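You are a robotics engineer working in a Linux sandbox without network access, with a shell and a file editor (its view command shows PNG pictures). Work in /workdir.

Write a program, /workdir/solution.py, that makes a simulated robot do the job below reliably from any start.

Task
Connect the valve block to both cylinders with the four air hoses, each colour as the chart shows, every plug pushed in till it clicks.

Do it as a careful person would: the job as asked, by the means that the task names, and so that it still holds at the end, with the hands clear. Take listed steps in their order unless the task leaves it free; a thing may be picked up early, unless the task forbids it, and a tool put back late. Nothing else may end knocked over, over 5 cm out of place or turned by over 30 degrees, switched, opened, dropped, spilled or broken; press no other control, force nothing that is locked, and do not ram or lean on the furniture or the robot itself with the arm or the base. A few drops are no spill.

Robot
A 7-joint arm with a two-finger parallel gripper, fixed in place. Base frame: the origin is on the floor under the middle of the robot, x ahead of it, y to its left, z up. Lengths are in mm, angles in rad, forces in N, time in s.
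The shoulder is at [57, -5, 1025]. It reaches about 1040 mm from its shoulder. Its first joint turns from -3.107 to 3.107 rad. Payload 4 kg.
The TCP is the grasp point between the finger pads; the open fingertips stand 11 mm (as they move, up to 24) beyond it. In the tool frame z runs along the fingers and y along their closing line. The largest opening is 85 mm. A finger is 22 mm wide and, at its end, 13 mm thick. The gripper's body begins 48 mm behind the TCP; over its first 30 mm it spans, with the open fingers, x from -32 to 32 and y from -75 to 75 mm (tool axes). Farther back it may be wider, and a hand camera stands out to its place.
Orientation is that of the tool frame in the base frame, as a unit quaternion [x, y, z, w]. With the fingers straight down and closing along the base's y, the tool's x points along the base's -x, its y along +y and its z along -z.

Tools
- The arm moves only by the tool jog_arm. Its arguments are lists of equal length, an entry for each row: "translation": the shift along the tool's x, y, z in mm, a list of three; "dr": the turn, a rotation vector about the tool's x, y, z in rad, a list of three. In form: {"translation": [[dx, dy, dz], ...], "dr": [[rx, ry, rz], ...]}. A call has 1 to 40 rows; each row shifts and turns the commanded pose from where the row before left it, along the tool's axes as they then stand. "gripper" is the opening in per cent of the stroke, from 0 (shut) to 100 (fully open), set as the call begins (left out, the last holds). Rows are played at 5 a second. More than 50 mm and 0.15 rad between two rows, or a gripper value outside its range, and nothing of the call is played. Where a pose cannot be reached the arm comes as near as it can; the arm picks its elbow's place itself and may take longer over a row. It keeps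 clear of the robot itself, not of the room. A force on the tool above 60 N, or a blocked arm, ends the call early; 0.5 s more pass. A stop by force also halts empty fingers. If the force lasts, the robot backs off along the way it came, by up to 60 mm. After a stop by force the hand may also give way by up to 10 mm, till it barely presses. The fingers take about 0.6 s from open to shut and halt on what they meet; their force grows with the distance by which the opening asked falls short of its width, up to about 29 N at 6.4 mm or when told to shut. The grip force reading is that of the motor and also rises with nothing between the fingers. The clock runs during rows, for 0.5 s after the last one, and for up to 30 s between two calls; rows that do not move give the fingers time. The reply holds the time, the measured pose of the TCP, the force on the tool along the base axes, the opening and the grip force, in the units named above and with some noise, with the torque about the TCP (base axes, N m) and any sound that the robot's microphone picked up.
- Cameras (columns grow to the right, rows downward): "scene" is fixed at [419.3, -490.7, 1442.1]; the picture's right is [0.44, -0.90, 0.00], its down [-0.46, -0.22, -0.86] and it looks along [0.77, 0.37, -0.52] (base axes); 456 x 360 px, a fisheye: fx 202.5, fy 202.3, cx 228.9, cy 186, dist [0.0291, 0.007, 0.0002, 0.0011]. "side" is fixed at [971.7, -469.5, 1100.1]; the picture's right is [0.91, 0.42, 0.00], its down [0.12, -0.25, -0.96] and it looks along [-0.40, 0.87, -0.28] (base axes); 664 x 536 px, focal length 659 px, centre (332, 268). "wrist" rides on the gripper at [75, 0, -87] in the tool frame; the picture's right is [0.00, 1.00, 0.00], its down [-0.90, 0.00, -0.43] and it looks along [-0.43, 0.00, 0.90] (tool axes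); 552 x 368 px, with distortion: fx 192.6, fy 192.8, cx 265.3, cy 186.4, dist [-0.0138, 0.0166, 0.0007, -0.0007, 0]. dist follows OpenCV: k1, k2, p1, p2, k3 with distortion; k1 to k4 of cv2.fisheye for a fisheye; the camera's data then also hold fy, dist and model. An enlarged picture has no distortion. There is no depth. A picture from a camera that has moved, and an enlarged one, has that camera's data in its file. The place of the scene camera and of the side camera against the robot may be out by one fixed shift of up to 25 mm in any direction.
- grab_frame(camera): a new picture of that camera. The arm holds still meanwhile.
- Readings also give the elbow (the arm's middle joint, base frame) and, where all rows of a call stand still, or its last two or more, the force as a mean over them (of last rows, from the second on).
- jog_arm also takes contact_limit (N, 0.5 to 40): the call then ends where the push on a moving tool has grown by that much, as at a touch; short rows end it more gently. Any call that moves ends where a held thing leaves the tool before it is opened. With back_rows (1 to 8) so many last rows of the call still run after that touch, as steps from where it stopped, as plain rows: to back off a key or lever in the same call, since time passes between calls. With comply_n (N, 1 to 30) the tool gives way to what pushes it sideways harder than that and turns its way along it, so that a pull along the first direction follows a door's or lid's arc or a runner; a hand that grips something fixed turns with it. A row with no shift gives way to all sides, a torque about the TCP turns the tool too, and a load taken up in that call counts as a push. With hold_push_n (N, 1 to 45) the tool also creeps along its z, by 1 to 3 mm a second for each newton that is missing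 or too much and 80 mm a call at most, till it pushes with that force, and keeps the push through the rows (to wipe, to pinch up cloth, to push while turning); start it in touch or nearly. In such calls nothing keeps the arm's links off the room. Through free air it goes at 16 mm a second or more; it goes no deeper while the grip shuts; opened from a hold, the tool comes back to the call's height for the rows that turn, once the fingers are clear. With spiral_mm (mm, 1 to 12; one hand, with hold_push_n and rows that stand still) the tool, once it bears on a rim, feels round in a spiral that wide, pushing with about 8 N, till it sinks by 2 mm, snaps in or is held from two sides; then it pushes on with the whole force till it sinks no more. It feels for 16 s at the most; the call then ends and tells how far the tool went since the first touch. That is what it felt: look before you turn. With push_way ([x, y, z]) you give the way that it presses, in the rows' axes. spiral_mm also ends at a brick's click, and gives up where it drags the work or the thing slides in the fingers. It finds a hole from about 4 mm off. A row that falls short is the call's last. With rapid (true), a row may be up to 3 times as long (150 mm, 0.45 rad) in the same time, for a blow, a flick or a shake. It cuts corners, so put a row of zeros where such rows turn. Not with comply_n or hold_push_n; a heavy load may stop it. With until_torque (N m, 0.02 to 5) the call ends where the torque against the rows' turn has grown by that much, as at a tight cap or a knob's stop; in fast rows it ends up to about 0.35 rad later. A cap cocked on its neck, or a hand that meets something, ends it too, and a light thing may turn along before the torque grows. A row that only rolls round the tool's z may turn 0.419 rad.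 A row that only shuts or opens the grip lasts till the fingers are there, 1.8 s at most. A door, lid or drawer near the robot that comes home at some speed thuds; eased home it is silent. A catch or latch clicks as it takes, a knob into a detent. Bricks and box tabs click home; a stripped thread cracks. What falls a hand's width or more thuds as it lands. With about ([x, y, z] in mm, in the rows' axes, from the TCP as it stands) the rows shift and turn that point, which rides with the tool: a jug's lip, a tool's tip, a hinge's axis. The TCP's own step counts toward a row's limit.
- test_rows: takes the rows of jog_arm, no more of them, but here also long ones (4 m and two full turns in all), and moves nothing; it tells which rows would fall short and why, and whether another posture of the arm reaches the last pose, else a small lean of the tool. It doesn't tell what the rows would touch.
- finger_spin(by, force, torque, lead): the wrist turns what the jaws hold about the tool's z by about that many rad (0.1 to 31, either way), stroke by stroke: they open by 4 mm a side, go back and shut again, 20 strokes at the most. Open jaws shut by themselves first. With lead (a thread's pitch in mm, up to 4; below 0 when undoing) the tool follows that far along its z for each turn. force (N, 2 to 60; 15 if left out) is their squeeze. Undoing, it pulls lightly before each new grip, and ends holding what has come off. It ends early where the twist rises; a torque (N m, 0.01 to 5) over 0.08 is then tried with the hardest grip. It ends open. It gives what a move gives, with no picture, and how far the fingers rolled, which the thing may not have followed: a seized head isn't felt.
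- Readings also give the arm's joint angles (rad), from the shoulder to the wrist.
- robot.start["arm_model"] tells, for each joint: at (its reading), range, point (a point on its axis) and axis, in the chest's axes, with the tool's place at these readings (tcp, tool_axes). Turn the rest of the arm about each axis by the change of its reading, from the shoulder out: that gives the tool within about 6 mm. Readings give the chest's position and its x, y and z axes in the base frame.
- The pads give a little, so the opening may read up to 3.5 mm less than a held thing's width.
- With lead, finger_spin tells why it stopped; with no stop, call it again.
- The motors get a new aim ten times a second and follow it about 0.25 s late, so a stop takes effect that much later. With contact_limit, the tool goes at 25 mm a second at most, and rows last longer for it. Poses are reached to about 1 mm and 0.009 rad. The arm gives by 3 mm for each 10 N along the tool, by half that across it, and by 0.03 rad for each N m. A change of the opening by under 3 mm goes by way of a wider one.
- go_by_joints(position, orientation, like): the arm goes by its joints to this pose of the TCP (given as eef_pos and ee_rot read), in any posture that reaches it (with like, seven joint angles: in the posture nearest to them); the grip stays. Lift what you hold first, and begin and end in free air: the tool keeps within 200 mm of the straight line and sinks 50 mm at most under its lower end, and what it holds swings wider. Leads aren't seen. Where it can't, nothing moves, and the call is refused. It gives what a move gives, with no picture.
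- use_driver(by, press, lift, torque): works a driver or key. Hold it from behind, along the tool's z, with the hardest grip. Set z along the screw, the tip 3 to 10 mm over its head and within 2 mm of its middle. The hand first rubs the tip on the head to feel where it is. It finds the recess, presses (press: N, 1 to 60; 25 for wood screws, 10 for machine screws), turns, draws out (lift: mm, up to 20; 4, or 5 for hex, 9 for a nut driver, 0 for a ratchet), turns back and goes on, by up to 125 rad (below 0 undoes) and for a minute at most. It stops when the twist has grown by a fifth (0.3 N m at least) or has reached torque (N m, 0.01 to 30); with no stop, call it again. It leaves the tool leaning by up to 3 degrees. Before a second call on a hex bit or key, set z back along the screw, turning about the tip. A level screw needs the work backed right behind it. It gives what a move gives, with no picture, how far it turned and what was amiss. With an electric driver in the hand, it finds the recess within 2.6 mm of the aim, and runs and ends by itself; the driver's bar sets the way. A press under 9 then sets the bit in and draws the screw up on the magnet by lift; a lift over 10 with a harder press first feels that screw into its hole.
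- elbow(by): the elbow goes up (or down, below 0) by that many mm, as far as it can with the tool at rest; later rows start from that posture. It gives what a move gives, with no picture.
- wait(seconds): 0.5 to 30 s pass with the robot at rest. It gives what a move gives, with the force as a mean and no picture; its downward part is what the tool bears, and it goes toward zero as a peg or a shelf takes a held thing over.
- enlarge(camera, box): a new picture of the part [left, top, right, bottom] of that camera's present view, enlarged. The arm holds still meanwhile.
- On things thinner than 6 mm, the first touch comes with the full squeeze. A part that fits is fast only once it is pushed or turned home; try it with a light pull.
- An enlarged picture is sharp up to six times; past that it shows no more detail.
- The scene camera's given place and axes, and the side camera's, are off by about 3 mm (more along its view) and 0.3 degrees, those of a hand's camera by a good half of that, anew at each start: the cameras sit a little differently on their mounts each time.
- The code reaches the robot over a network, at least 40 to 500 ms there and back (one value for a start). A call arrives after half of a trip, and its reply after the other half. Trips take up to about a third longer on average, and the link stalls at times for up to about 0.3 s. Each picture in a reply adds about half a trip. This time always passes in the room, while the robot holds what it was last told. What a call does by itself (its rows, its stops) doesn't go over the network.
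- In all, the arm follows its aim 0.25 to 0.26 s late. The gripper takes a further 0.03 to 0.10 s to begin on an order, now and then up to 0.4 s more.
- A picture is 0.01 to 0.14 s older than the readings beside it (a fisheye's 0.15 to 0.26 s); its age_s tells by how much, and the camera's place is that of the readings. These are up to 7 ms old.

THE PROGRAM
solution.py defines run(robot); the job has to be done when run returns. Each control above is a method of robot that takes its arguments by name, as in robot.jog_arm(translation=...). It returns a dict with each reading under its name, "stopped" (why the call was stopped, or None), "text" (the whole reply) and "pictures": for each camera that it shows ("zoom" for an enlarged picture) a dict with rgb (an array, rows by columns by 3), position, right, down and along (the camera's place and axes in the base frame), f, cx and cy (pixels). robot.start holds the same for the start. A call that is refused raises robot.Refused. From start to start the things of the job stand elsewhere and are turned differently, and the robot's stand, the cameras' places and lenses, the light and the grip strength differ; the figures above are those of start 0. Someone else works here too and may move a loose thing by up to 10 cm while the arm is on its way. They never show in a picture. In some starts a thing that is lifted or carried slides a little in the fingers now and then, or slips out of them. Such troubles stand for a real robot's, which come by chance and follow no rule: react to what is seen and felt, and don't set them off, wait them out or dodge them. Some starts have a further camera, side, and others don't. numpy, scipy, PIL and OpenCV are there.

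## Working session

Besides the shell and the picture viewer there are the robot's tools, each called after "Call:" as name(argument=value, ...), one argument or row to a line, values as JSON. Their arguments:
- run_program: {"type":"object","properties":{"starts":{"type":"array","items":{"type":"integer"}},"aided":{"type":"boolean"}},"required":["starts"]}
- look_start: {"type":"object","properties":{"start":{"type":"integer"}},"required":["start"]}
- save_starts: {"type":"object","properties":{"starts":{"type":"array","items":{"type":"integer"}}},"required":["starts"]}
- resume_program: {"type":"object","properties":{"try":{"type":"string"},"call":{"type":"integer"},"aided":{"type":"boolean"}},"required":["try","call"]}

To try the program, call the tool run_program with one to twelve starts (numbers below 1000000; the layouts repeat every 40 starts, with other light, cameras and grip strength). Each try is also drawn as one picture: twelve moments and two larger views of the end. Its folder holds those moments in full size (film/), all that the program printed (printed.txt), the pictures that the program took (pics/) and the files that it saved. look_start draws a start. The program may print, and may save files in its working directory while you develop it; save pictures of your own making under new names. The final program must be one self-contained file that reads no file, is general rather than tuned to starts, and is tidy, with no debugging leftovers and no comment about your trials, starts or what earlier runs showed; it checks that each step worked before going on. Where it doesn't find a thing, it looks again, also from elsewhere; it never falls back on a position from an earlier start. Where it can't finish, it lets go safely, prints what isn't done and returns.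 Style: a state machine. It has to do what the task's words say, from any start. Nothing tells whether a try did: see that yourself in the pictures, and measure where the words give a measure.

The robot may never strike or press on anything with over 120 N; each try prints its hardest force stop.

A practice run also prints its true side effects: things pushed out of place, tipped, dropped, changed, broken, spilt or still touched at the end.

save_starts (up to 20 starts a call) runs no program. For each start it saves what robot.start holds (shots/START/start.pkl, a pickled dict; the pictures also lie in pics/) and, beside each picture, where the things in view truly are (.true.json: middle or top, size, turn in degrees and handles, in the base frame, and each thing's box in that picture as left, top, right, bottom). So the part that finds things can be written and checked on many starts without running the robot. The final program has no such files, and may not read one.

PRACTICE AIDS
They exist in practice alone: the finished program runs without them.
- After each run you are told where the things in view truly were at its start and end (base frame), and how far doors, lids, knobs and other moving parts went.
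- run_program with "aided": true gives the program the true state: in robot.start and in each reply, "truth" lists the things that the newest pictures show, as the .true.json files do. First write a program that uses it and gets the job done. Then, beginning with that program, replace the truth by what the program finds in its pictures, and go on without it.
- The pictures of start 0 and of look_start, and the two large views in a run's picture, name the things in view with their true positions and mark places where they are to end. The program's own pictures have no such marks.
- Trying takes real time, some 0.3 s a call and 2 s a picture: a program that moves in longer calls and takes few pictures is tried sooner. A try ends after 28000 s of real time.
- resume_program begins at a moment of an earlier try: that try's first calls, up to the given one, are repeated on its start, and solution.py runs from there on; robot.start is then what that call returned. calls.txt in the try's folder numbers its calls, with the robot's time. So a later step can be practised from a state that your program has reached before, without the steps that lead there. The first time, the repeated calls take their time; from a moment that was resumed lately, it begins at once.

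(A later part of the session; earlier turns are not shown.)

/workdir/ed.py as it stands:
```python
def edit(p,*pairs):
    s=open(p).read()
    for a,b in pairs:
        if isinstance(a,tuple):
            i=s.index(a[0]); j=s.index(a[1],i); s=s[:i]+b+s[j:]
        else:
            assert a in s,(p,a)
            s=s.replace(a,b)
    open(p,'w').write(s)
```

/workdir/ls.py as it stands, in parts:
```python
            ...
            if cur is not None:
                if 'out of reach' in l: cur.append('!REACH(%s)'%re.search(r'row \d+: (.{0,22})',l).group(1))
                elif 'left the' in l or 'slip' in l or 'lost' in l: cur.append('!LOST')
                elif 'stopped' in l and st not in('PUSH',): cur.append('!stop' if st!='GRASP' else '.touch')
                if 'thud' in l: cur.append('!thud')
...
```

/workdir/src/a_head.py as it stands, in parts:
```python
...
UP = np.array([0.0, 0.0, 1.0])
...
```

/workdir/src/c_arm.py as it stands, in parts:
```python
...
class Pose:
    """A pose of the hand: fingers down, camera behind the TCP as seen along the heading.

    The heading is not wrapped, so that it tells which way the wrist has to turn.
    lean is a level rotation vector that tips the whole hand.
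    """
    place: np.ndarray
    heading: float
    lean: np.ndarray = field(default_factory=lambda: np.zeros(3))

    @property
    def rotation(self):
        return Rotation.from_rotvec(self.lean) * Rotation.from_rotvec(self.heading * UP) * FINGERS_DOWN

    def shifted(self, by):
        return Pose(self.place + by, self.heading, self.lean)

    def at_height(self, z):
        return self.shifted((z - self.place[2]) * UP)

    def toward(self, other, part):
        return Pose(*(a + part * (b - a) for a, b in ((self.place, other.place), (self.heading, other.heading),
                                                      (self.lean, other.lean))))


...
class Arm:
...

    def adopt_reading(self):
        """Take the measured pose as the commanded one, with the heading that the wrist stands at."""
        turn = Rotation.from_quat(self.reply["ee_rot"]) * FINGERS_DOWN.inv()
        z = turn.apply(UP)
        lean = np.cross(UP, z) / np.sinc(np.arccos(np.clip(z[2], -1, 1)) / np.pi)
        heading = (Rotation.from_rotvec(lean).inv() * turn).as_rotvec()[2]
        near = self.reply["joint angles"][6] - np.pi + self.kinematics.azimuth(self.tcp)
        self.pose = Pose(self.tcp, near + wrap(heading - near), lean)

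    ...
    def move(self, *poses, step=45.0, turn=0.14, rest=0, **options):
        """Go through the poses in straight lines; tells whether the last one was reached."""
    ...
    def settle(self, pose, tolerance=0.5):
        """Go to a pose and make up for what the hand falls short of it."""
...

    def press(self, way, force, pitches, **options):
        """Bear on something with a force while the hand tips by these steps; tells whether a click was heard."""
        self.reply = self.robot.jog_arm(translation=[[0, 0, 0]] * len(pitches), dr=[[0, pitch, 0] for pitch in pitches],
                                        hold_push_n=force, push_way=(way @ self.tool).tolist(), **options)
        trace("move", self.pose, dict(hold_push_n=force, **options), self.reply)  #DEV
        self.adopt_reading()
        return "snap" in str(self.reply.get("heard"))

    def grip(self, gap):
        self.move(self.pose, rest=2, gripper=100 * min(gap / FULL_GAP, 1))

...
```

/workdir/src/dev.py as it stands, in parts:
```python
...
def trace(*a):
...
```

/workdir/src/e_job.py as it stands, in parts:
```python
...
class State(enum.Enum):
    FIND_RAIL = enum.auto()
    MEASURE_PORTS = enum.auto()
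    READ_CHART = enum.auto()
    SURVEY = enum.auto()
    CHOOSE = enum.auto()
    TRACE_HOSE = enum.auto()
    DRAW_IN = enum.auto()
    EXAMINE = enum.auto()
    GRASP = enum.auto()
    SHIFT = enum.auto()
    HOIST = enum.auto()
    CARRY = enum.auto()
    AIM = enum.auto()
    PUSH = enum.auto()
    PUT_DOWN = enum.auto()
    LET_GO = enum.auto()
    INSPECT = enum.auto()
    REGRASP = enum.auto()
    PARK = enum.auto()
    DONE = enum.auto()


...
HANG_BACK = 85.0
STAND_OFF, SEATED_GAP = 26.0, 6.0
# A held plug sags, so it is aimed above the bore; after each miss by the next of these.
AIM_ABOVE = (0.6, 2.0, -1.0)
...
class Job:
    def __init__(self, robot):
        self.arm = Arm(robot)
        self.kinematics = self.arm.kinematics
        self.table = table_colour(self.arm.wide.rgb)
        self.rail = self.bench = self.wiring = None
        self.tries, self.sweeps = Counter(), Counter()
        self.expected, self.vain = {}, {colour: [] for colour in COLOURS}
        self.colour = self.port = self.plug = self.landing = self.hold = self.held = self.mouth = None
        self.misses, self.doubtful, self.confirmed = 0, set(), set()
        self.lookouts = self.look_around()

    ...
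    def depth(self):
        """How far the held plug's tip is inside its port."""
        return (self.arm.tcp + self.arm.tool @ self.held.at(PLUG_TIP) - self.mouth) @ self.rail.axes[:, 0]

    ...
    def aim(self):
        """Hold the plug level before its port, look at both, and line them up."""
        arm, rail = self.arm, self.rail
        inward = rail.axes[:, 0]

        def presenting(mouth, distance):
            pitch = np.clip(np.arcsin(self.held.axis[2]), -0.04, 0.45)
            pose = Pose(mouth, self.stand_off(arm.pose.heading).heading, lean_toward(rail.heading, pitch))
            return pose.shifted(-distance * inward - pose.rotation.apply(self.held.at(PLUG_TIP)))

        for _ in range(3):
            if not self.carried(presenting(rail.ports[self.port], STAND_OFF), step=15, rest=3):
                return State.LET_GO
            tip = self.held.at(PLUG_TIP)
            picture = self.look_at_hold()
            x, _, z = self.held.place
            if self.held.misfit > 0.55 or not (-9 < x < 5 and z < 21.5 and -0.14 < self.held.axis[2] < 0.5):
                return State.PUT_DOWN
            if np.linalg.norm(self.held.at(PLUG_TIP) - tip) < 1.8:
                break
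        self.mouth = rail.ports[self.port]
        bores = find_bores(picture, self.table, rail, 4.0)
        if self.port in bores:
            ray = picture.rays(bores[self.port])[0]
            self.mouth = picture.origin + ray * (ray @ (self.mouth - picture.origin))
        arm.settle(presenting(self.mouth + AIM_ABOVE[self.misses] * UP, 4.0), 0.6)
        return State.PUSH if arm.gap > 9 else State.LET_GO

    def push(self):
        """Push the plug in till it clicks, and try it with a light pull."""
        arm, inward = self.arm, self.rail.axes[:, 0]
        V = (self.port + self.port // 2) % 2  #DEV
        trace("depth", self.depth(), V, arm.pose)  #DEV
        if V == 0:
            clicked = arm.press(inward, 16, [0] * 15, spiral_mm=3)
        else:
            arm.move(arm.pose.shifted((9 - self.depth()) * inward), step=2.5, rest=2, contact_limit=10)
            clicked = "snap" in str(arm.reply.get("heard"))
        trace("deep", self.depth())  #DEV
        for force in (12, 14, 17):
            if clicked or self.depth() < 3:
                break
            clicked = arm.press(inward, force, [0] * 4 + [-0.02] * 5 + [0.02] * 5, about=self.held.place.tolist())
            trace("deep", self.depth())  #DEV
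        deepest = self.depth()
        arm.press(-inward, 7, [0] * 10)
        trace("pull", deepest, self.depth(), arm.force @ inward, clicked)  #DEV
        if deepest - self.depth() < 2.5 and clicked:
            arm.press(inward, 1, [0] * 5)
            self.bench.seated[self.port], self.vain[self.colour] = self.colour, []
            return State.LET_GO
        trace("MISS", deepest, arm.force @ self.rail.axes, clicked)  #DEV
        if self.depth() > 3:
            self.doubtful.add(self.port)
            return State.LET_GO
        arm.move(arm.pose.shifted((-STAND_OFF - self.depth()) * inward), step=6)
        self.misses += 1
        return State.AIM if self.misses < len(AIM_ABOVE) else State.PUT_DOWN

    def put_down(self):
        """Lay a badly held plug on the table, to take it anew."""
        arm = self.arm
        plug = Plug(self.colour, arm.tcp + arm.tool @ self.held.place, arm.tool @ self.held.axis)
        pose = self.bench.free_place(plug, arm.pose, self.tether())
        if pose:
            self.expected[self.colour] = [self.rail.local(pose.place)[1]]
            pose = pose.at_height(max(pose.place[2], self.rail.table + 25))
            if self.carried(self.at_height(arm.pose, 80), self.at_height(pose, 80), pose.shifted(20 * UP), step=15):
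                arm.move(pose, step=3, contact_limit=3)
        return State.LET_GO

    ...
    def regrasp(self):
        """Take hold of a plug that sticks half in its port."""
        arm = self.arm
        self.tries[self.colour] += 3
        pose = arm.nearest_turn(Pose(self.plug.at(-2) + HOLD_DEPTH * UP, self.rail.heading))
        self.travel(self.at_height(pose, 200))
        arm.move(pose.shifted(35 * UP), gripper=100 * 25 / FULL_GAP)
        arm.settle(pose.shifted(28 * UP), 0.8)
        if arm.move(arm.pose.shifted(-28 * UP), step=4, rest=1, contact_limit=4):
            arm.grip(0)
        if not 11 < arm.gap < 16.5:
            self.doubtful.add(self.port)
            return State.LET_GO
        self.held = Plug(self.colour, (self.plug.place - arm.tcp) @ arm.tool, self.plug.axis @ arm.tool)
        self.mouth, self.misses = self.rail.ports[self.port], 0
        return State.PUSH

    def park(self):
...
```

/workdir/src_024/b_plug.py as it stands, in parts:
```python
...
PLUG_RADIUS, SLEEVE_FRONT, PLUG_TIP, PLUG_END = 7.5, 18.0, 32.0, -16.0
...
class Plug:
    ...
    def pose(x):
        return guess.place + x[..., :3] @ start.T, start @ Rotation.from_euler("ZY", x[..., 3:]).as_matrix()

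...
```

```bash
cd /workdir && python3 - <<'E'
from ed import edit
edit('src/c_arm.py',
(("    def press(self","    def grip("),
"""    def bear(self, way, force, pivot=None):
        \"\"\"Bear on something with a force, rocking the hand to and fro about a pivot in the tool frame if one is given.\"\"\"
        pitches = [0.0] * 5 + ([] if pivot is None else [-0.02] * 5 + [0.02] * 5)
        options = {} if pivot is None else {"about": pivot.tolist()}
        self.reply = self.robot.jog_arm(translation=[[0, 0, 0]] * len(pitches), dr=[[0, pitch, 0] for pitch in pitches],
                                        hold_push_n=force, push_way=(way @ self.tool).tolist(), **options)
        trace("move", self.pose, dict(hold_push_n=force), self.reply)  #DEV
        self.adopt_reading()

"""),
("""    def adopt_reading(self):""","""    @property
    def clicked(self):
        return "snap" in str(self.reply.get("heard"))

    def adopt_reading(self):"""))
edit('src/e_job.py',
(("    def push(self):","    def put_down"),
"""    def push(self):
        \"\"\"Push the plug in till it clicks, rocking it so that it doesn't jam.\"\"\"
        arm, inward = self.arm, self.rail.axes[:, 0]
        if self.depth() < ENTERED:
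            arm.move(arm.pose.shifted((9 - self.depth()) * inward), step=2.5, rest=2, contact_limit=10)
        trace("depth", self.depth())  #DEV
        if self.depth() < ENTERED:
            return State.BACK_OUT
        for force in PUSH_FORCES:
            if not arm.clicked and arm.gap > 9:
                arm.bear(inward, force, self.held.place)
        self.pushed_home |= arm.clicked
        return State.TUG

    def tug(self):
        \"\"\"Try the plug with a light pull.\"\"\"
        arm, inward, deepest = self.arm, self.rail.axes[:, 0], self.depth()
        arm.bear(-inward, TUG_FORCE, self.held.place)
        holds = deepest - self.depth() < 4.5 and arm.force @ inward > TUG_FORCE / 2
        trace("pull", deepest, self.depth(), arm.force @ inward, self.pushed_home, holds)  #DEV
        if self.depth() < ENTERED:
            return State.BACK_OUT
        arm.bear(inward, 3)
        if holds and self.pushed_home:
            self.bench.seated[self.port], self.vain[self.colour] = self.colour, []
        else:
            trace("MISS doubtful")  #DEV
            self.doubtful.add(self.port)
        return State.LET_GO

    def back_out(self):
        \"\"\"Draw back a plug that hasn't gone in, to aim it anew.\"\"\"
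        arm = self.arm
        trace("MISS", self.depth(), arm.force @ self.rail.axes)  #DEV
        back = max(STAND_OFF + self.depth(), 0) * self.rail.axes[:, 0]
        if not arm.move(arm.pose.shifted(-back), step=3, contact_limit=16) or arm.gap < 9:
            self.doubtful.add(self.port)
            return State.LET_GO
        self.misses += 1
        return State.AIM if self.misses < len(AIM_ABOVE) else State.PUT_DOWN

"""),
("    PUSH = enum.auto()\n","    PUSH = enum.auto()\n    TUG = enum.auto()\n    BACK_OUT = enum.auto()\n"),
("STAND_OFF, SEATED_GAP = 26.0, 6.0\n","STAND_OFF, ENTERED, SEATED_GAP = 26.0, 3.0, 6.0\nPUSH_FORCES, TUG_FORCE = (12, 15, 18), 8\n"),
("z < 21.5","z < 23"),
("        self.misses, self.doubtful, self.confirmed = 0, set(), set()\n","        self.misses, self.pushed_home, self.doubtful, self.confirmed = 0, False, set(), set()\n"),
("        arm.settle(presenting(self.mouth + AIM_ABOVE[self.misses] * UP, 4.0), 0.6)\n","        arm.settle(presenting(self.mouth + AIM_ABOVE[self.misses] * UP, 4.0), 0.6)\n        self.pushed_home = False\n"),
("        self.mouth, self.misses = self.rail.ports[self.port], 0\n        return State.PUSH","        self.mouth, self.misses = self.rail.ports[self.port], 0\n        self.pushed_home = self.depth() > PLUG_TIP - SLEEVE_FRONT - SEATED_GAP\n        return State.PUSH"),
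)
E
./build.sh; sed -i "s/if 'out of reach' in l/if 'out of reach' in l/; s/st not in('PUSH',)/st not in('PUSH','TUG')/" ls.py
```

```text
(no output)
```

Call:
run_program(
  starts=[19,30,36,22,35,28,38,2,4,23,7,25],
)

```text
start 19: the program ran to its end; ended at 953 s after 420 calls; force stops 0; side effects: none; picture: runs/027_start19/film.png
truly, at the start (base frame, mm): red air hose middle [510.0, -414.0, 743.0]; red plug middle [401.0, -342.0, 747.0], turned -91.0 degrees; red plug middle [400.0, -392.0, 747.0], turned -91.0 degrees; blue air hose middle [529.0, 169.0, 744.0]; blue plug middle [404.0, 197.0, 747.0], turned -96.0 degrees; blue plug middle [399.0, 147.0, 747.0], turned -96.0 degrees; yellow air hose middle [431.0, 187.0, 743.0]; yellow plug middle [306.0, 204.0, 747.0], turned -94.0 degrees; yellow plug middle [303.0, 154.0, 747.0], turned -94.0 degrees; green air hose middle [388.0, -581.0, 743.0]; green plug middle [296.0, -489.0, 747.0], turned -124.0 degrees; green plug middle [268.0, -530.0, 747.0], turned -124.0 degrees; hose chart middle [642.0, -158.0, 873.0], turned -92.0 degrees
truly, at the end (base frame, mm): red air hose middle [324.0, 30.0, 763.0]; red plug middle [436.0, -51.0, 780.0], turned 90.0 degrees; red plug middle [439.0, 42.0, 780.0], turned 90.0 degrees; blue air hose middle [324.0, -216.0, 766.0]; blue plug middle [436.0, -97.0, 780.0], turned -89.0 degrees; blue plug middle [437.0, -338.0, 780.0], turned -90.0 degrees; yellow air hose middle [326.0, -27.0, 758.0]; yellow plug middle [437.0, -143.0, 780.0], turned 89.0 degrees; yellow plug middle [437.0, 98.0, 780.0], turned 91.0 degrees; green air hose middle [312.0, -235.0, 759.0]; green plug middle [437.0, -282.0, 780.0], turned 90.0 degrees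; green plug middle [437.0, -189.0, 780.0], turned 90.0 degrees; hose chart middle [642.0, -158.0, 873.0], turned -92.0 degrees
All four hoses are connected as the chart shows.
[2, 4, 8, 8]

start 30: the program ran to its end; ended at 1186 s after 571 calls; force stops 0; side effects: none; picture: runs/027_start30/film.png
truly, at the start (base frame, mm): red air hose middle [615.0, 305.0, 743.0]; red plug middle [510.0, 320.0, 747.0], turned -25.0 degrees; red plug middle [555.0, 298.0, 747.0], turned -25.0 degrees; blue air hose middle [144.0, 725.0, 743.0]; blue plug middle [18.0, 693.0, 747.0], turned -66.0 degrees; blue plug middle [36.0, 656.0, 747.0], turned -67.0 degrees; yellow air hose middle [206.0, 625.0, 743.0]; yellow plug middle [128.0, 524.0, 747.0], turned -27.0 degrees; yellow plug middle [169.0, 497.0, 747.0], turned -25.0 degrees; green air hose middle [755.0, 195.0, 743.0]; green plug middle [640.0, 132.0, 747.0], turned -50.0 degrees; green plug middle [672.0, 93.0, 747.0], turned -50.0 degrees
truly, at the end (base frame, mm): red air hose middle [322.0, 498.0, 755.0]; red plug middle [314.0, 586.0, 781.0], turned 135.0 degrees; red plug middle [427.0, 425.0, 750.0], turned 163.0 degrees; blue air hose middle [418.0, 323.0, 761.0]; blue plug middle [583.0, 317.0, 780.0], turned 135.0 degrees; blue plug middle [413.0, 487.0, 780.0], turned 136.0 degrees; yellow air hose middle [281.0, 463.0, 759.0]; yellow plug middle [446.0, 456.0, 780.0], turned 134.0 degrees; yellow plug middle [275.0, 625.0, 780.0], turned 136.0 degrees; green air hose middle [400.0, 290.0, 750.0]; green plug middle [542.0, 221.0, 748.0], turned 76.0 degrees; green plug middle [478.0, 422.0, 780.0], turned 135.0 degrees; hose chart middle [683.0, 587.0, 873.0], turned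 -55.0 degrees
Not done: red hose to VALVE 1, green hose to VALVE 4, green hose to STAGE UP
[2, 12, 13, 10]

start 36: the program ran to its end; ended at 845 s after 377 calls; force stops 0; side effects: none; picture: runs/027_start36/film.png
truly, at the start (base frame, mm): red air hose middle [478.0, -132.0, 771.0]; red plug middle [365.0, -158.0, 747.0], turned -76.0 degrees; red plug middle [380.0, -208.0, 747.0], turned -74.0 degrees; blue air hose middle [627.0, 508.0, 743.0]; blue plug middle [499.0, 534.0, 747.0], turned -90.0 degrees; blue plug middle [499.0, 484.0, 747.0], turned -91.0 degrees; yellow air hose middle [555.0, 393.0, 743.0]; yellow plug middle [425.0, 402.0, 747.0], turned -83.0 degrees; yellow plug middle [431.0, 352.0, 747.0], turned -83.0 degrees; green air hose middle [466.0, -290.0, 743.0]; green plug middle [336.0, -276.0, 747.0], turned -86.0 degrees; green plug middle [340.0, -326.0, 747.0], turned -86.0 degrees
truly, at the end (base frame, mm): red air hose middle [362.0, 138.0, 773.0]; red plug middle [486.0, 99.0, 780.0], turned 89.0 degrees; red plug middle [487.0, 192.0, 780.0], turned 91.0 degrees; blue air hose middle [374.0, -67.0, 764.0]; blue plug middle [487.0, -188.0, 780.0], turned 89.0 degrees; blue plug middle [487.0, 53.0, 780.0], turned 90.0 degrees; yellow air hose middle [377.0, 127.0, 760.0]; yellow plug middle [489.0, 7.0, 780.0], turned 89.0 degrees; yellow plug middle [487.0, 248.0, 780.0], turned 91.0 degrees; green air hose middle [362.0, -87.0, 759.0]; green plug middle [486.0, -132.0, 780.0], turned 90.0 degrees; green plug middle [487.0, -39.0, 780.0], turned 90.0 degrees; hose chart middle [748.0, -50.0, 873.0], turned -86.0 degrees
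All four hoses are connected as the chart shows.
[2, 5, 14, 2]

start 22: the program ran to its end; ended at 636 s after 301 calls; force stops 0; side effects: none; picture: runs/027_start22/film.png
truly, at the start (base frame, mm): red air hose middle [431.0, -195.0, 743.0]; red plug middle [342.0, -132.0, 747.0], turned -59.0 degrees; red plug middle [368.0, -175.0, 747.0], turned -59.0 degrees; blue air hose middle [548.0, 498.0, 743.0]; blue plug middle [419.0, 515.0, 747.0], turned -87.0 degrees; blue plug middle [422.0, 465.0, 747.0], turned -87.0 degrees; yellow air hose middle [423.0, 331.0, 743.0]; yellow plug middle [315.0, 392.0, 747.0], turned -119.0 degrees; yellow plug middle [291.0, 349.0, 747.0], turned -119.0 degrees; green air hose middle [396.0, -314.0, 743.0]; green plug middle [286.0, -243.0, 747.0], turned -112.0 degrees; green plug middle [267.0, -290.0, 747.0], turned -112.0 degrees
truly, at the end (base frame, mm): red air hose middle [360.0, 214.0, 765.0]; red plug middle [436.0, 99.0, 780.0], turned 90.0 degrees; red plug middle [437.0, 192.0, 780.0], turned 91.0 degrees; blue air hose middle [324.0, -66.0, 764.0]; blue plug middle [437.0, -188.0, 780.0], turned 89.0 degrees; blue plug middle [437.0, 53.0, 780.0], turned 90.0 degrees; yellow air hose middle [328.0, 121.0, 757.0]; yellow plug middle [439.0, 7.0, 780.0], turned 89.0 degrees; yellow plug middle [436.0, 248.0, 780.0], turned 91.0 degrees; green air hose middle [312.0, -85.0, 759.0]; green plug middle [437.0, -132.0, 780.0], turned 90.0 degrees; green plug middle [437.0, -39.0, 780.0], turned 90.0 degrees; hose chart middle [690.0, 3.0, 873.0], turned -95.0 degrees
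All four hoses are connected as the chart shows.
[2, 2, 5, 2]

start 35: the program ran to its end; ended at 878 s after 352 calls; force stops 0; side effects: none; picture: runs/027_start35/film.png
truly, at the start (base frame, mm): red air hose middle [538.0, -374.0, 743.0]; red plug middle [435.0, -292.0, 747.0], turned -113.0 degrees; red plug middle [415.0, -338.0, 747.0], turned -113.0 degrees; blue air hose middle [509.0, 350.0, 743.0]; blue plug middle [393.0, 410.0, 747.0], turned -107.0 degrees; blue plug middle [379.0, 362.0, 747.0], turned -107.0 degrees; yellow air hose middle [480.0, 204.0, 743.0]; yellow plug middle [356.0, 185.0, 747.0], turned -78.0 degrees; yellow plug middle [366.0, 136.0, 747.0], turned -78.0 degrees; green air hose middle [446.0, -539.0, 743.0]; green plug middle [359.0, -442.0, 747.0], turned -127.0 degrees; green plug middle [329.0, -481.0, 747.0], turned -127.0 degrees; hose chart middle [743.0, -80.0, 873.0], turned -82.0 degrees
truly, at the end (base frame, mm): red air hose middle [362.0, 53.0, 761.0]; red plug middle [486.0, -1.0, 780.0], turned 90.0 degrees; red plug middle [488.0, 92.0, 780.0], turned 90.0 degrees; blue air hose middle [374.0, -165.0, 765.0]; blue plug middle [487.0, -288.0, 780.0], turned 89.0 degrees; blue plug middle [488.0, -47.0, 780.0], turned 90.0 degrees; yellow air hose middle [377.0, 24.0, 758.0]; yellow plug middle [486.0, -93.0, 780.0], turned 90.0 degrees; yellow plug middle [489.0, 148.0, 780.0], turned 90.0 degrees; green air hose middle [369.0, -182.0, 759.0]; green plug middle [487.0, -139.0, 780.0], turned 90.0 degrees; green plug middle [486.0, -232.0, 780.0], turned 90.0 degrees; hose chart middle [743.0, -80.0, 873.0], turned -82.0 degrees
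All four hoses are connected as the chart shows.
[2, 2, 2, 11]

start 28: the program ran to its end; ended at 887 s after 359 calls; force stops 0; side effects: none; picture: runs/027_start28/film.png
truly, at the start (base frame, mm): red air hose middle [507.0, -339.0, 743.0]; red plug middle [426.0, -253.0, 747.0], turned -73.0 degrees; red plug middle [441.0, -300.0, 747.0], turned -73.0 degrees; blue air hose middle [585.0, 274.0, 743.0]; blue plug middle [496.0, 370.0, 747.0], turned -126.0 degrees; blue plug middle [467.0, 330.0, 747.0], turned -126.0 degrees; yellow air hose middle [514.0, 90.0, 800.0]; yellow plug middle [449.0, 175.0, 747.0], turned -114.0 degrees; yellow plug middle [428.0, 129.0, 747.0], turned -114.0 degrees; green air hose middle [625.0, -513.0, 743.0]; green plug middle [498.0, -481.0, 747.0], turned -93.0 degrees; green plug middle [496.0, -531.0, 747.0], turned -93.0 degrees
truly, at the end (base frame, mm): red air hose middle [405.0, 113.0, 764.0]; red plug middle [489.0, -1.0, 780.0], turned 90.0 degrees; red plug middle [487.0, 92.0, 780.0], turned 91.0 degrees; blue air hose middle [373.0, -165.0, 765.0]; blue plug middle [486.0, -288.0, 780.0], turned 90.0 degrees; blue plug middle [486.0, -47.0, 780.0], turned 91.0 degrees; yellow air hose middle [386.0, -2.0, 763.0]; yellow plug middle [486.0, -93.0, 780.0], turned -92.0 degrees; yellow plug middle [487.0, 148.0, 780.0], turned 91.0 degrees; green air hose middle [362.0, -186.0, 758.0]; green plug middle [486.0, -232.0, 780.0], turned 90.0 degrees; green plug middle [486.0, -139.0, 780.0], turned 90.0 degrees; hose chart middle [783.0, -202.0, 873.0], turned -93.0 degrees
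All four hoses are connected as the chart shows.
[9, 3, 2, 2]

start 38: the program ran to its end; ended at 972 s after 394 calls; force stops 0; side effects: none; picture: runs/027_start38/film.png
truly, at the start (base frame, mm): red air hose middle [769.0, 156.0, 745.0]; red plug middle [641.0, 102.0, 747.0], turned -60.0 degrees; red plug middle [679.0, 77.0, 748.0], turned -65.0 degrees; blue air hose middle [222.0, 716.0, 743.0]; blue plug middle [131.0, 623.0, 747.0], turned -34.0 degrees; blue plug middle [172.0, 595.0, 747.0], turned -34.0 degrees; yellow air hose middle [336.0, 563.0, 743.0]; yellow plug middle [209.0, 544.0, 747.0], turned -75.0 degrees; yellow plug middle [223.0, 496.0, 747.0], turned -75.0 degrees; green air hose middle [779.0, 79.0, 745.0]; green plug middle [678.0, -1.0, 747.0], turned -41.0 degrees; green plug middle [713.0, -35.0, 747.0], turned -41.0 degrees
truly, at the end (base frame, mm): red air hose middle [294.0, 288.0, 761.0]; red plug middle [415.0, 343.0, 780.0], turned 135.0 degrees; red plug middle [350.0, 410.0, 780.0], turned 136.0 degrees; blue air hose middle [452.0, 147.0, 764.0]; blue plug middle [618.0, 141.0, 780.0], turned 135.0 degrees; blue plug middle [448.0, 311.0, 780.0], turned 135.0 degrees; yellow air hose middle [319.0, 283.0, 760.0]; yellow plug middle [480.0, 279.0, 780.0], turned 134.0 degrees; yellow plug middle [310.0, 449.0, 780.0], turned 136.0 degrees; green air hose middle [458.0, 125.0, 758.0]; green plug middle [579.0, 181.0, 780.0], turned 135.0 degrees; green plug middle [513.0, 246.0, 780.0], turned 135.0 degrees; hose chart middle [635.0, 478.0, 873.0], turned -41.0 degrees
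All four hoses are connected as the chart shows.
[5, 8, 8, 2]

start 2: the program ran to its end; ended at 1082 s after 500 calls; force stops 0; side effects: none; picture: runs/027_start2/film.png
truly, at the start (base frame, mm): red air hose middle [681.0, 31.0, 743.0]; red plug middle [565.0, -26.0, 747.0], turned -56.0 degrees; red plug middle [593.0, -68.0, 747.0], turned -56.0 degrees; blue air hose middle [283.0, 656.0, 743.0]; blue plug middle [156.0, 630.0, 747.0], turned -68.0 degrees; blue plug middle [175.0, 584.0, 747.0], turned -68.0 degrees; yellow air hose middle [291.0, 530.0, 743.0]; yellow plug middle [180.0, 467.0, 747.0], turned -55.0 degrees; yellow plug middle [209.0, 426.0, 747.0], turned -55.0 degrees; green air hose middle [852.0, 66.0, 743.0]; green plug middle [729.0, 22.0, 747.0], turned -60.0 degrees; green plug middle [755.0, -21.0, 747.0], turned -60.0 degrees
truly, at the end (base frame, mm): red air hose middle [299.0, 284.0, 760.0]; red plug middle [415.0, 344.0, 780.0], turned 135.0 degrees; red plug middle [350.0, 409.0, 780.0], turned 135.0 degrees; blue air hose middle [452.0, 147.0, 765.0]; blue plug middle [619.0, 141.0, 780.0], turned 135.0 degrees; blue plug middle [448.0, 311.0, 780.0], turned 135.0 degrees; yellow air hose middle [319.0, 284.0, 759.0]; yellow plug middle [480.0, 279.0, 780.0], turned 134.0 degrees; yellow plug middle [310.0, 449.0, 780.0], turned 136.0 degrees; green air hose middle [459.0, 124.0, 758.0]; green plug middle [579.0, 180.0, 780.0], turned 135.0 degrees; green plug middle [513.0, 246.0, 780.0], turned 135.0 degrees; hose chart middle [636.0, 521.0, 873.0], turned -39.0 degrees
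All four hoses are connected as the chart shows.
[14, 8, 5, 8]

start 4: the program ran to its end; ended at 856 s after 386 calls; force stops 0; side effects: none; picture: runs/027_start4/film.png
truly, at the start (base frame, mm): red air hose middle [644.0, 212.0, 743.0]; red plug middle [551.0, 116.0, 747.0], turned -19.0 degrees; red plug middle [598.0, 99.0, 747.0], turned -19.0 degrees; blue air hose middle [105.0, 636.0, 743.0]; blue plug middle [-21.0, 611.0, 747.0], turned -64.0 degrees; blue plug middle [-6.0, 564.0, 747.0], turned -71.0 degrees; yellow air hose middle [185.0, 657.0, 745.0]; yellow plug middle [71.0, 603.0, 747.0], turned -56.0 degrees; yellow plug middle [87.0, 571.0, 747.0], turned -56.0 degrees; green air hose middle [838.0, 81.0, 743.0]; green plug middle [714.0, 42.0, 747.0], turned -62.0 degrees; green plug middle [737.0, -2.0, 747.0], turned -62.0 degrees
truly, at the end (base frame, mm): red air hose middle [211.0, 375.0, 761.0]; red plug middle [345.0, 414.0, 780.0], turned 135.0 degrees; red plug middle [280.0, 481.0, 780.0], turned 135.0 degrees; blue air hose middle [382.0, 218.0, 759.0]; blue plug middle [547.0, 211.0, 780.0], turned 135.0 degrees; blue plug middle [377.0, 381.0, 780.0], turned 136.0 degrees; yellow air hose middle [247.0, 355.0, 761.0]; yellow plug middle [410.0, 350.0, 780.0], turned 135.0 degrees; yellow plug middle [240.0, 520.0, 780.0], turned 136.0 degrees; green air hose middle [398.0, 162.0, 752.0]; green plug middle [557.0, 93.0, 748.0], turned 81.0 degrees; green plug middle [442.0, 316.0, 781.0], turned 136.0 degrees; hose chart middle [665.0, 453.0, 873.0], turned -43.0 degrees
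Not done: green hose to VALVE 4, green hose to STAGE UP
[4, 2, 2, 13]

start 23: the program ran to its end; ended at 1113 s after 519 calls; force stops 0; side effects: none; picture: runs/027_start23/film.png
truly, at the start (base frame, mm): red air hose middle [646.0, 162.0, 743.0]; red plug middle [515.0, 184.0, 747.0], turned -74.0 degrees; red plug middle [529.0, 136.0, 747.0], turned -74.0 degrees; blue air hose middle [241.0, 687.0, 745.0]; blue plug middle [122.0, 656.0, 749.0], turned 98.0 degrees; blue plug middle [129.0, 625.0, 747.0], turned 123.0 degrees; yellow air hose middle [225.0, 585.0, 743.0]; yellow plug middle [109.0, 525.0, 747.0], turned -54.0 degrees; yellow plug middle [140.0, 486.0, 747.0], turned -52.0 degrees; green air hose middle [626.0, 70.0, 743.0]; green plug middle [522.0, -12.0, 747.0], turned -18.0 degrees; green plug middle [569.0, -27.0, 747.0], turned -17.0 degrees
truly, at the end (base frame, mm): red air hose middle [265.0, 301.0, 756.0]; red plug middle [172.0, 414.0, 748.0], turned -128.0 degrees; red plug middle [380.0, 378.0, 780.0], turned 135.0 degrees; blue air hose middle [433.0, 194.0, 770.0]; blue plug middle [583.0, 176.0, 780.0], turned -46.0 degrees; blue plug middle [413.0, 346.0, 780.0], turned -43.0 degrees; yellow air hose middle [282.0, 321.0, 759.0]; yellow plug middle [445.0, 314.0, 780.0], turned 134.0 degrees; yellow plug middle [275.0, 484.0, 780.0], turned 136.0 degrees; green air hose middle [403.0, 197.0, 758.0]; green plug middle [544.0, 216.0, 780.0], turned 135.0 degrees; green plug middle [479.0, 282.0, 780.0], turned 135.0 degrees; hose chart middle [593.0, 545.0, 873.0], turned -46.0 degrees
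Not done: red hose to GRIPPER SHUT
[14, 13, 2, 10]

start 7: the program ran to its end; ended at 878 s after 391 calls; force stops 0; side effects: none; picture: runs/027_start7/film.png
truly, at the start (base frame, mm): red air hose middle [780.0, 153.0, 743.0]; red plug middle [681.0, 69.0, 747.0], turned -39.0 degrees; red plug middle [720.0, 38.0, 747.0], turned -39.0 degrees; blue air hose middle [102.0, 607.0, 743.0]; blue plug middle [-7.0, 536.0, 747.0], turned -46.0 degrees; blue plug middle [27.0, 500.0, 747.0], turned -46.0 degrees; yellow air hose middle [244.0, 560.0, 743.0]; yellow plug middle [126.0, 521.0, 747.0], turned -70.0 degrees; yellow plug middle [143.0, 474.0, 747.0], turned -70.0 degrees; green air hose middle [698.0, 30.0, 745.0]; green plug middle [610.0, -69.0, 747.0], turned -25.0 degrees; green plug middle [655.0, -90.0, 747.0], turned -25.0 degrees
truly, at the end (base frame, mm): red air hose middle [262.0, 323.0, 760.0]; red plug middle [382.0, 380.0, 780.0], turned 135.0 degrees; red plug middle [315.0, 445.0, 780.0], turned 136.0 degrees; blue air hose middle [417.0, 182.0, 765.0]; blue plug middle [583.0, 176.0, 780.0], turned 134.0 degrees; blue plug middle [413.0, 346.0, 780.0], turned 136.0 degrees; yellow air hose middle [285.0, 317.0, 759.0]; yellow plug middle [446.0, 314.0, 780.0], turned 134.0 degrees; yellow plug middle [275.0, 484.0, 780.0], turned 136.0 degrees; green air hose middle [416.0, 168.0, 758.0]; green plug middle [543.0, 215.0, 780.0], turned 135.0 degrees; green plug middle [478.0, 281.0, 780.0], turned 135.0 degrees; hose chart middle [633.0, 486.0, 873.0], turned -52.0 degrees
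All four hoses are connected as the chart shows.
[8, 2, 8, 2]

start 25: the program ran to its end; ended at 773 s after 375 calls; force stops 0; side effects: none; picture: runs/027_start25/film.png
truly, at the start (base frame, mm): red air hose middle [500.0, 296.0, 778.0]; red plug middle [447.0, 202.0, 747.0], turned -15.0 degrees; red plug middle [496.0, 189.0, 747.0], turned -15.0 degrees; blue air hose middle [16.0, 674.0, 743.0]; blue plug middle [-102.0, 620.0, 747.0], turned -55.0 degrees; blue plug middle [-73.0, 580.0, 747.0], turned -55.0 degrees; yellow air hose middle [163.0, 680.0, 743.0]; yellow plug middle [76.0, 599.0, 747.0], turned -53.0 degrees; yellow plug middle [106.0, 559.0, 747.0], turned -53.0 degrees; green air hose middle [569.0, 170.0, 743.0]; green plug middle [445.0, 131.0, 747.0], turned -62.0 degrees; green plug middle [468.0, 87.0, 747.0], turned -62.0 degrees
truly, at the end (base frame, mm): red air hose middle [150.0, 437.0, 766.0]; red plug middle [266.0, 483.0, 748.0], turned 124.0 degrees; red plug middle [208.0, 551.0, 780.0], turned 135.0 degrees; blue air hose middle [310.0, 289.0, 765.0]; blue plug middle [477.0, 282.0, 780.0], turned 135.0 degrees; blue plug middle [307.0, 453.0, 780.0], turned 135.0 degrees; yellow air hose middle [184.0, 423.0, 758.0]; yellow plug middle [338.0, 419.0, 780.0], turned 134.0 degrees; yellow plug middle [169.0, 591.0, 780.0], turned 135.0 degrees; green air hose middle [316.0, 266.0, 759.0]; green plug middle [437.0, 321.0, 780.0], turned 135.0 degrees; green plug middle [372.0, 387.0, 780.0], turned 135.0 degrees; hose chart middle [501.0, 598.0, 873.0], turned -58.0 degrees
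Not done: red hose to VALVE 1
[2, 14, 2, 2]
```

```bash
cd /workdir; cat > pp.sh <<'E'
for r in "$@"; do for d in runs/$r*; do echo "#### $d"; awk '/^== (PUSH|TUG|BACK)/{p=1; if($2=="PUSH")print h} /^== (LET_GO|AIM|PUT_DOWN)/{p=0} /^held/{h=$0} p||/^seat/' $d/log.txt | sed -E "s/q3 [-0-9.]+ q7 [-0-9.]+//; s/move P\([^)]*\)//; s/'hold_push_n'/hp/; s/M\[[^]]*\]//" | cut -c1-${W:-170}; done; done
E
bash pp.sh 027_start25 | head -90; grep -h "^pull" runs/027*/log.txt | awk '{print $5,$6}' | sort | uniq -c
```

```text
#### runs/027_start25
held [2.2 0.2 18.0] [-99.9 -0.3 4.3] 0.14
== PUSH yellow 0
  102  {'contact_limit': 10} err[-1.3 -1.1 0.6] F[-4.9 -2.6 3.4] gap 14.6  rot[-0 -4 0] 
depth 7.37
  105  {hp: 12} err[3.5 3.8 0.5] F[-9.2 -3.1 3.3] gap 14.6  rot[-1 -3 -0]  | heard: snap
== TUG yellow 0
  109  {hp: 8} err[-2.2 -2.5 0.1] F[6.4 -0.2 -0.5] gap 14.6  rot[-0 -5 -0] 
pull 14.04 11.10 6.43 True True
  111  {hp: 3} err[0.2 0.2 0.2] F[-2.7 -2.8 2.9] gap 14.6  rot[-0 -4 0] 
held [-0.7 0.0 17.8] [-99.8 -0.7 6.7] 0.18
== PUSH yellow 4
  158  {'contact_limit': 10} err[-2.8 -3.8 -0.2] F[-9.0 -1.5 2.5] gap 15.2  rot[0 -6 -0]  | stopped in row 8: the force on the tool changed by as much as was asked; the c
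depth 2.24
== BACK_OUT yellow 4
MISS 2.24 [-9.0 -1.5 2.5]
  161  {'contact_limit': 16} err[-0.5 0.7 -0.7] F[-0.1 0.4 -0.2] gap 15.2  
held [-0.0 0.3 17.5] [-99.8 -0.9 5.5] 0.17
== PUSH yellow 4
  170  {'contact_limit': 10} err[-1.2 -1.1 -0.3] F[-5.0 1.2 2.1] gap 14.6  rot[0 -5 0] 
depth 7.41
  174  {hp: 12} err[3.4 3.5 -0.5] F[-9.7 0.4 2.4] gap 14.6  rot[-0 -5 -0]  | heard: snap
== TUG yellow 4
  178  {hp: 8} err[-3.3 -3.3 0.8] F[6.5 1.6 -1.7] gap 14.6  rot[-0 -7 -0] 
pull 13.81 9.52 6.51 True True
  179  {hp: 3} err[-0.2 -0.1 0.0] F[-3.1 0.3 3.0] gap 14.6  rot[-0 -6 0] 
held [0.8 0.3 16.3] [-99.9 -0.5 4.2] 0.21
== PUSH red 1
  240  {'contact_limit': 10} err[-1.7 -1.2 -0.4] F[-3.4 1.0 0.5] gap 14.7  rot[0 -4 1] 
depth 7.24
  244  {hp: 12} err[2.7 3.8 -0.4] F[-11.5 -0.3 3.4] gap 14.7  rot[-0 -4 1]  | heard: snap
== TUG red 1
  248  {hp: 8} err[-2.4 -2.9 1.0] F[8.3 2.4 -1.8] gap 14.7  rot[0 -5 0] 
pull 13.88 10.40 8.35 True True
  249  {hp: 3} err[0.1 0.2 0.2] F[-3.0 0.9 2.3] gap 14.7  rot[-0 -4 0] 
held [-0.0 0.4 13.6] [-96.5 -0.7 26.4] 0.33
== PUSH red 2
  304  {'contact_limit': 10} err[-1.8 -0.8 -1.9] F[-2.9 1.5 -0.8] gap 14.9  rot[0 -27 0] 
depth 8.03
  307  {hp: 12} err[3.6 4.5 -1.9] F[-11.7 1.0 0.8] gap 14.9  rot[0 -26 0]  | heard: snap
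== TUG red 2
  311  {hp: 8} err[-7.8 -9.7 0.8] F[-0.3 1.7 -0.3] gap 14.9  rot[0 -27 -0]  | heard: pop
pull 15.51 3.26 -0.28 True False
  312  {hp: 3} err[0.5 2.2 0.0] F[-1.5 2.0 -0.4] gap 14.9  rot[0 -27 0] 
MISS doubtful
seat 0 yellow([-20.8 218.0 40.5] h0 s0 m0.00)
seat 1 red([-21.3 162.0 40.5] h0 s0 m0.00)
seat 2 red([-20.3 69.0 40.5] h0 s0 m0.00)
seat 0 yellow([-20.8 218.0 40.5] h0 s0 m0.00)
seat 1 red([-21.8 162.0 40.5] h0 s0 m0.00)
seat 2 red([-20.8 69.0 40.5] h0 s0 m0.00)
seat 0 yellow([-20.8 218.0 40.5] h0 s0 m0.00)
seat 1 red([-21.8 162.0 40.5] h0 s0 m0.00)
seat 2 red([-20.8 69.0 40.5] h0 s0 m0.00)
seat 0 yellow([-20.8 218.0 40.5] h0 s0 m0.00)
seat 1 red([-21.8 162.0 40.5] h0 s0 m0.00)
seat 2 red([-20.8 69.0 40.5] h0 s0 m0.00)
seat 0 yellow([-20.8 218.0 40.5] h0 s0 m0.00)
seat 1 red([-21.3 162.0 40.5] h0 s0 m0.00)
seat 2 red([-20.3 69.0 40.5] h0 s0 m0.00)
seat 4 yellow([-22.8 -23.0 40.5] h0 s0 m0.00)
held [0.4 0.1 15.2] [-98.9 -0.8 14.7] 0.18
== PUSH green 5
  539  {'contact_limit': 10} err[-1.7 -1.8 0.7] F[-5.1 1.0 2.2] gap 14.8  rot[-0 -14 0] 
depth 5.96
  543  {hp: 12} err[0.2 0.1 1.0] F[-11.7 0.0 4.9] gap 14.8  rot[-0 -14 0] 
  546  {hp: 15} err[3.2 3.0 0.1] F[-10.0 -0.8 3.1] gap 14.8  rot[-1 -14 -0]  | heard: snap
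== TUG green 5
  550  {hp: 8} err[-2.5 -2.3 0.7] F[6.9 0.1 -0.8] gap 14.8  rot[-0 -16 0] 
pull 12.95 9.88 6.86 True True
  552  {hp: 3} err[0.1 0.2 0.3] F[-2.8 -0.2 3.2] gap 14.8  rot[-0 -15 0] 
held [-2.3 0.4 17.3] [-99.8 0.2 6.9] 0.18
== PUSH green 6
  603  {'contact_limit': 10} err[-1.1 -1.6 0.6] F[-3.4 -1.1 -0.4] gap 14.9  rot[0 -6 -0] 
depth 7.55
  606  {hp: 12} err[3.7 3.2 0.4] F[-11.6 -0.4 3.0] gap 14.9  rot[-0 -6 -0]  | heard: snap
== TUG green 6
  610  {hp: 8} err[-3.4 -3.1 2.0] F[8.1 -1.3 -1.0] gap 14.9  rot[0 -9 -0] 
pull 14.22 10.13 8.06 True True
  611  {hp: 3} err[0.2 0.1 -1.0] F[-2.7 -0.3 2.9] gap 14.9  rot[0 -7 -0] 
held [-2.3 0.5 17.1] [-100.0 -0.6 0.8] 0.27
== PUSH blue 3
  681  {'contact_limit': 10} err[-0.7 -1.4 0.4] F[-3.3 -1.1 -0.7] gap 14.8  rot[-0 -0 -0] 
depth 6.35
  685  {hp: 12} err[4.8 4.1 0.8] F[-11.5 -1.3 3.0] gap 14.8  rot[-0 1 -0]  | heard: snap
== TUG blue 3
  688  {hp: 8} err[-2.8 -2.9 1.5] F[7.8 -0.7 -1.5] gap 14.8  rot[0 -3 -0] 
pull 13.99 10.55 7.78 True True
  690  {hp: 3} err[0.2 0.3 -0.3] F[-3.1 -2.0 2.6] gap 14.8  rot[-0 -1 -0] 
held [3.0 0.2 13.7] [-99.3 -0.5 12.1] 0.27
      7 False False
     22 False True
     32 True False
     90 True True
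```

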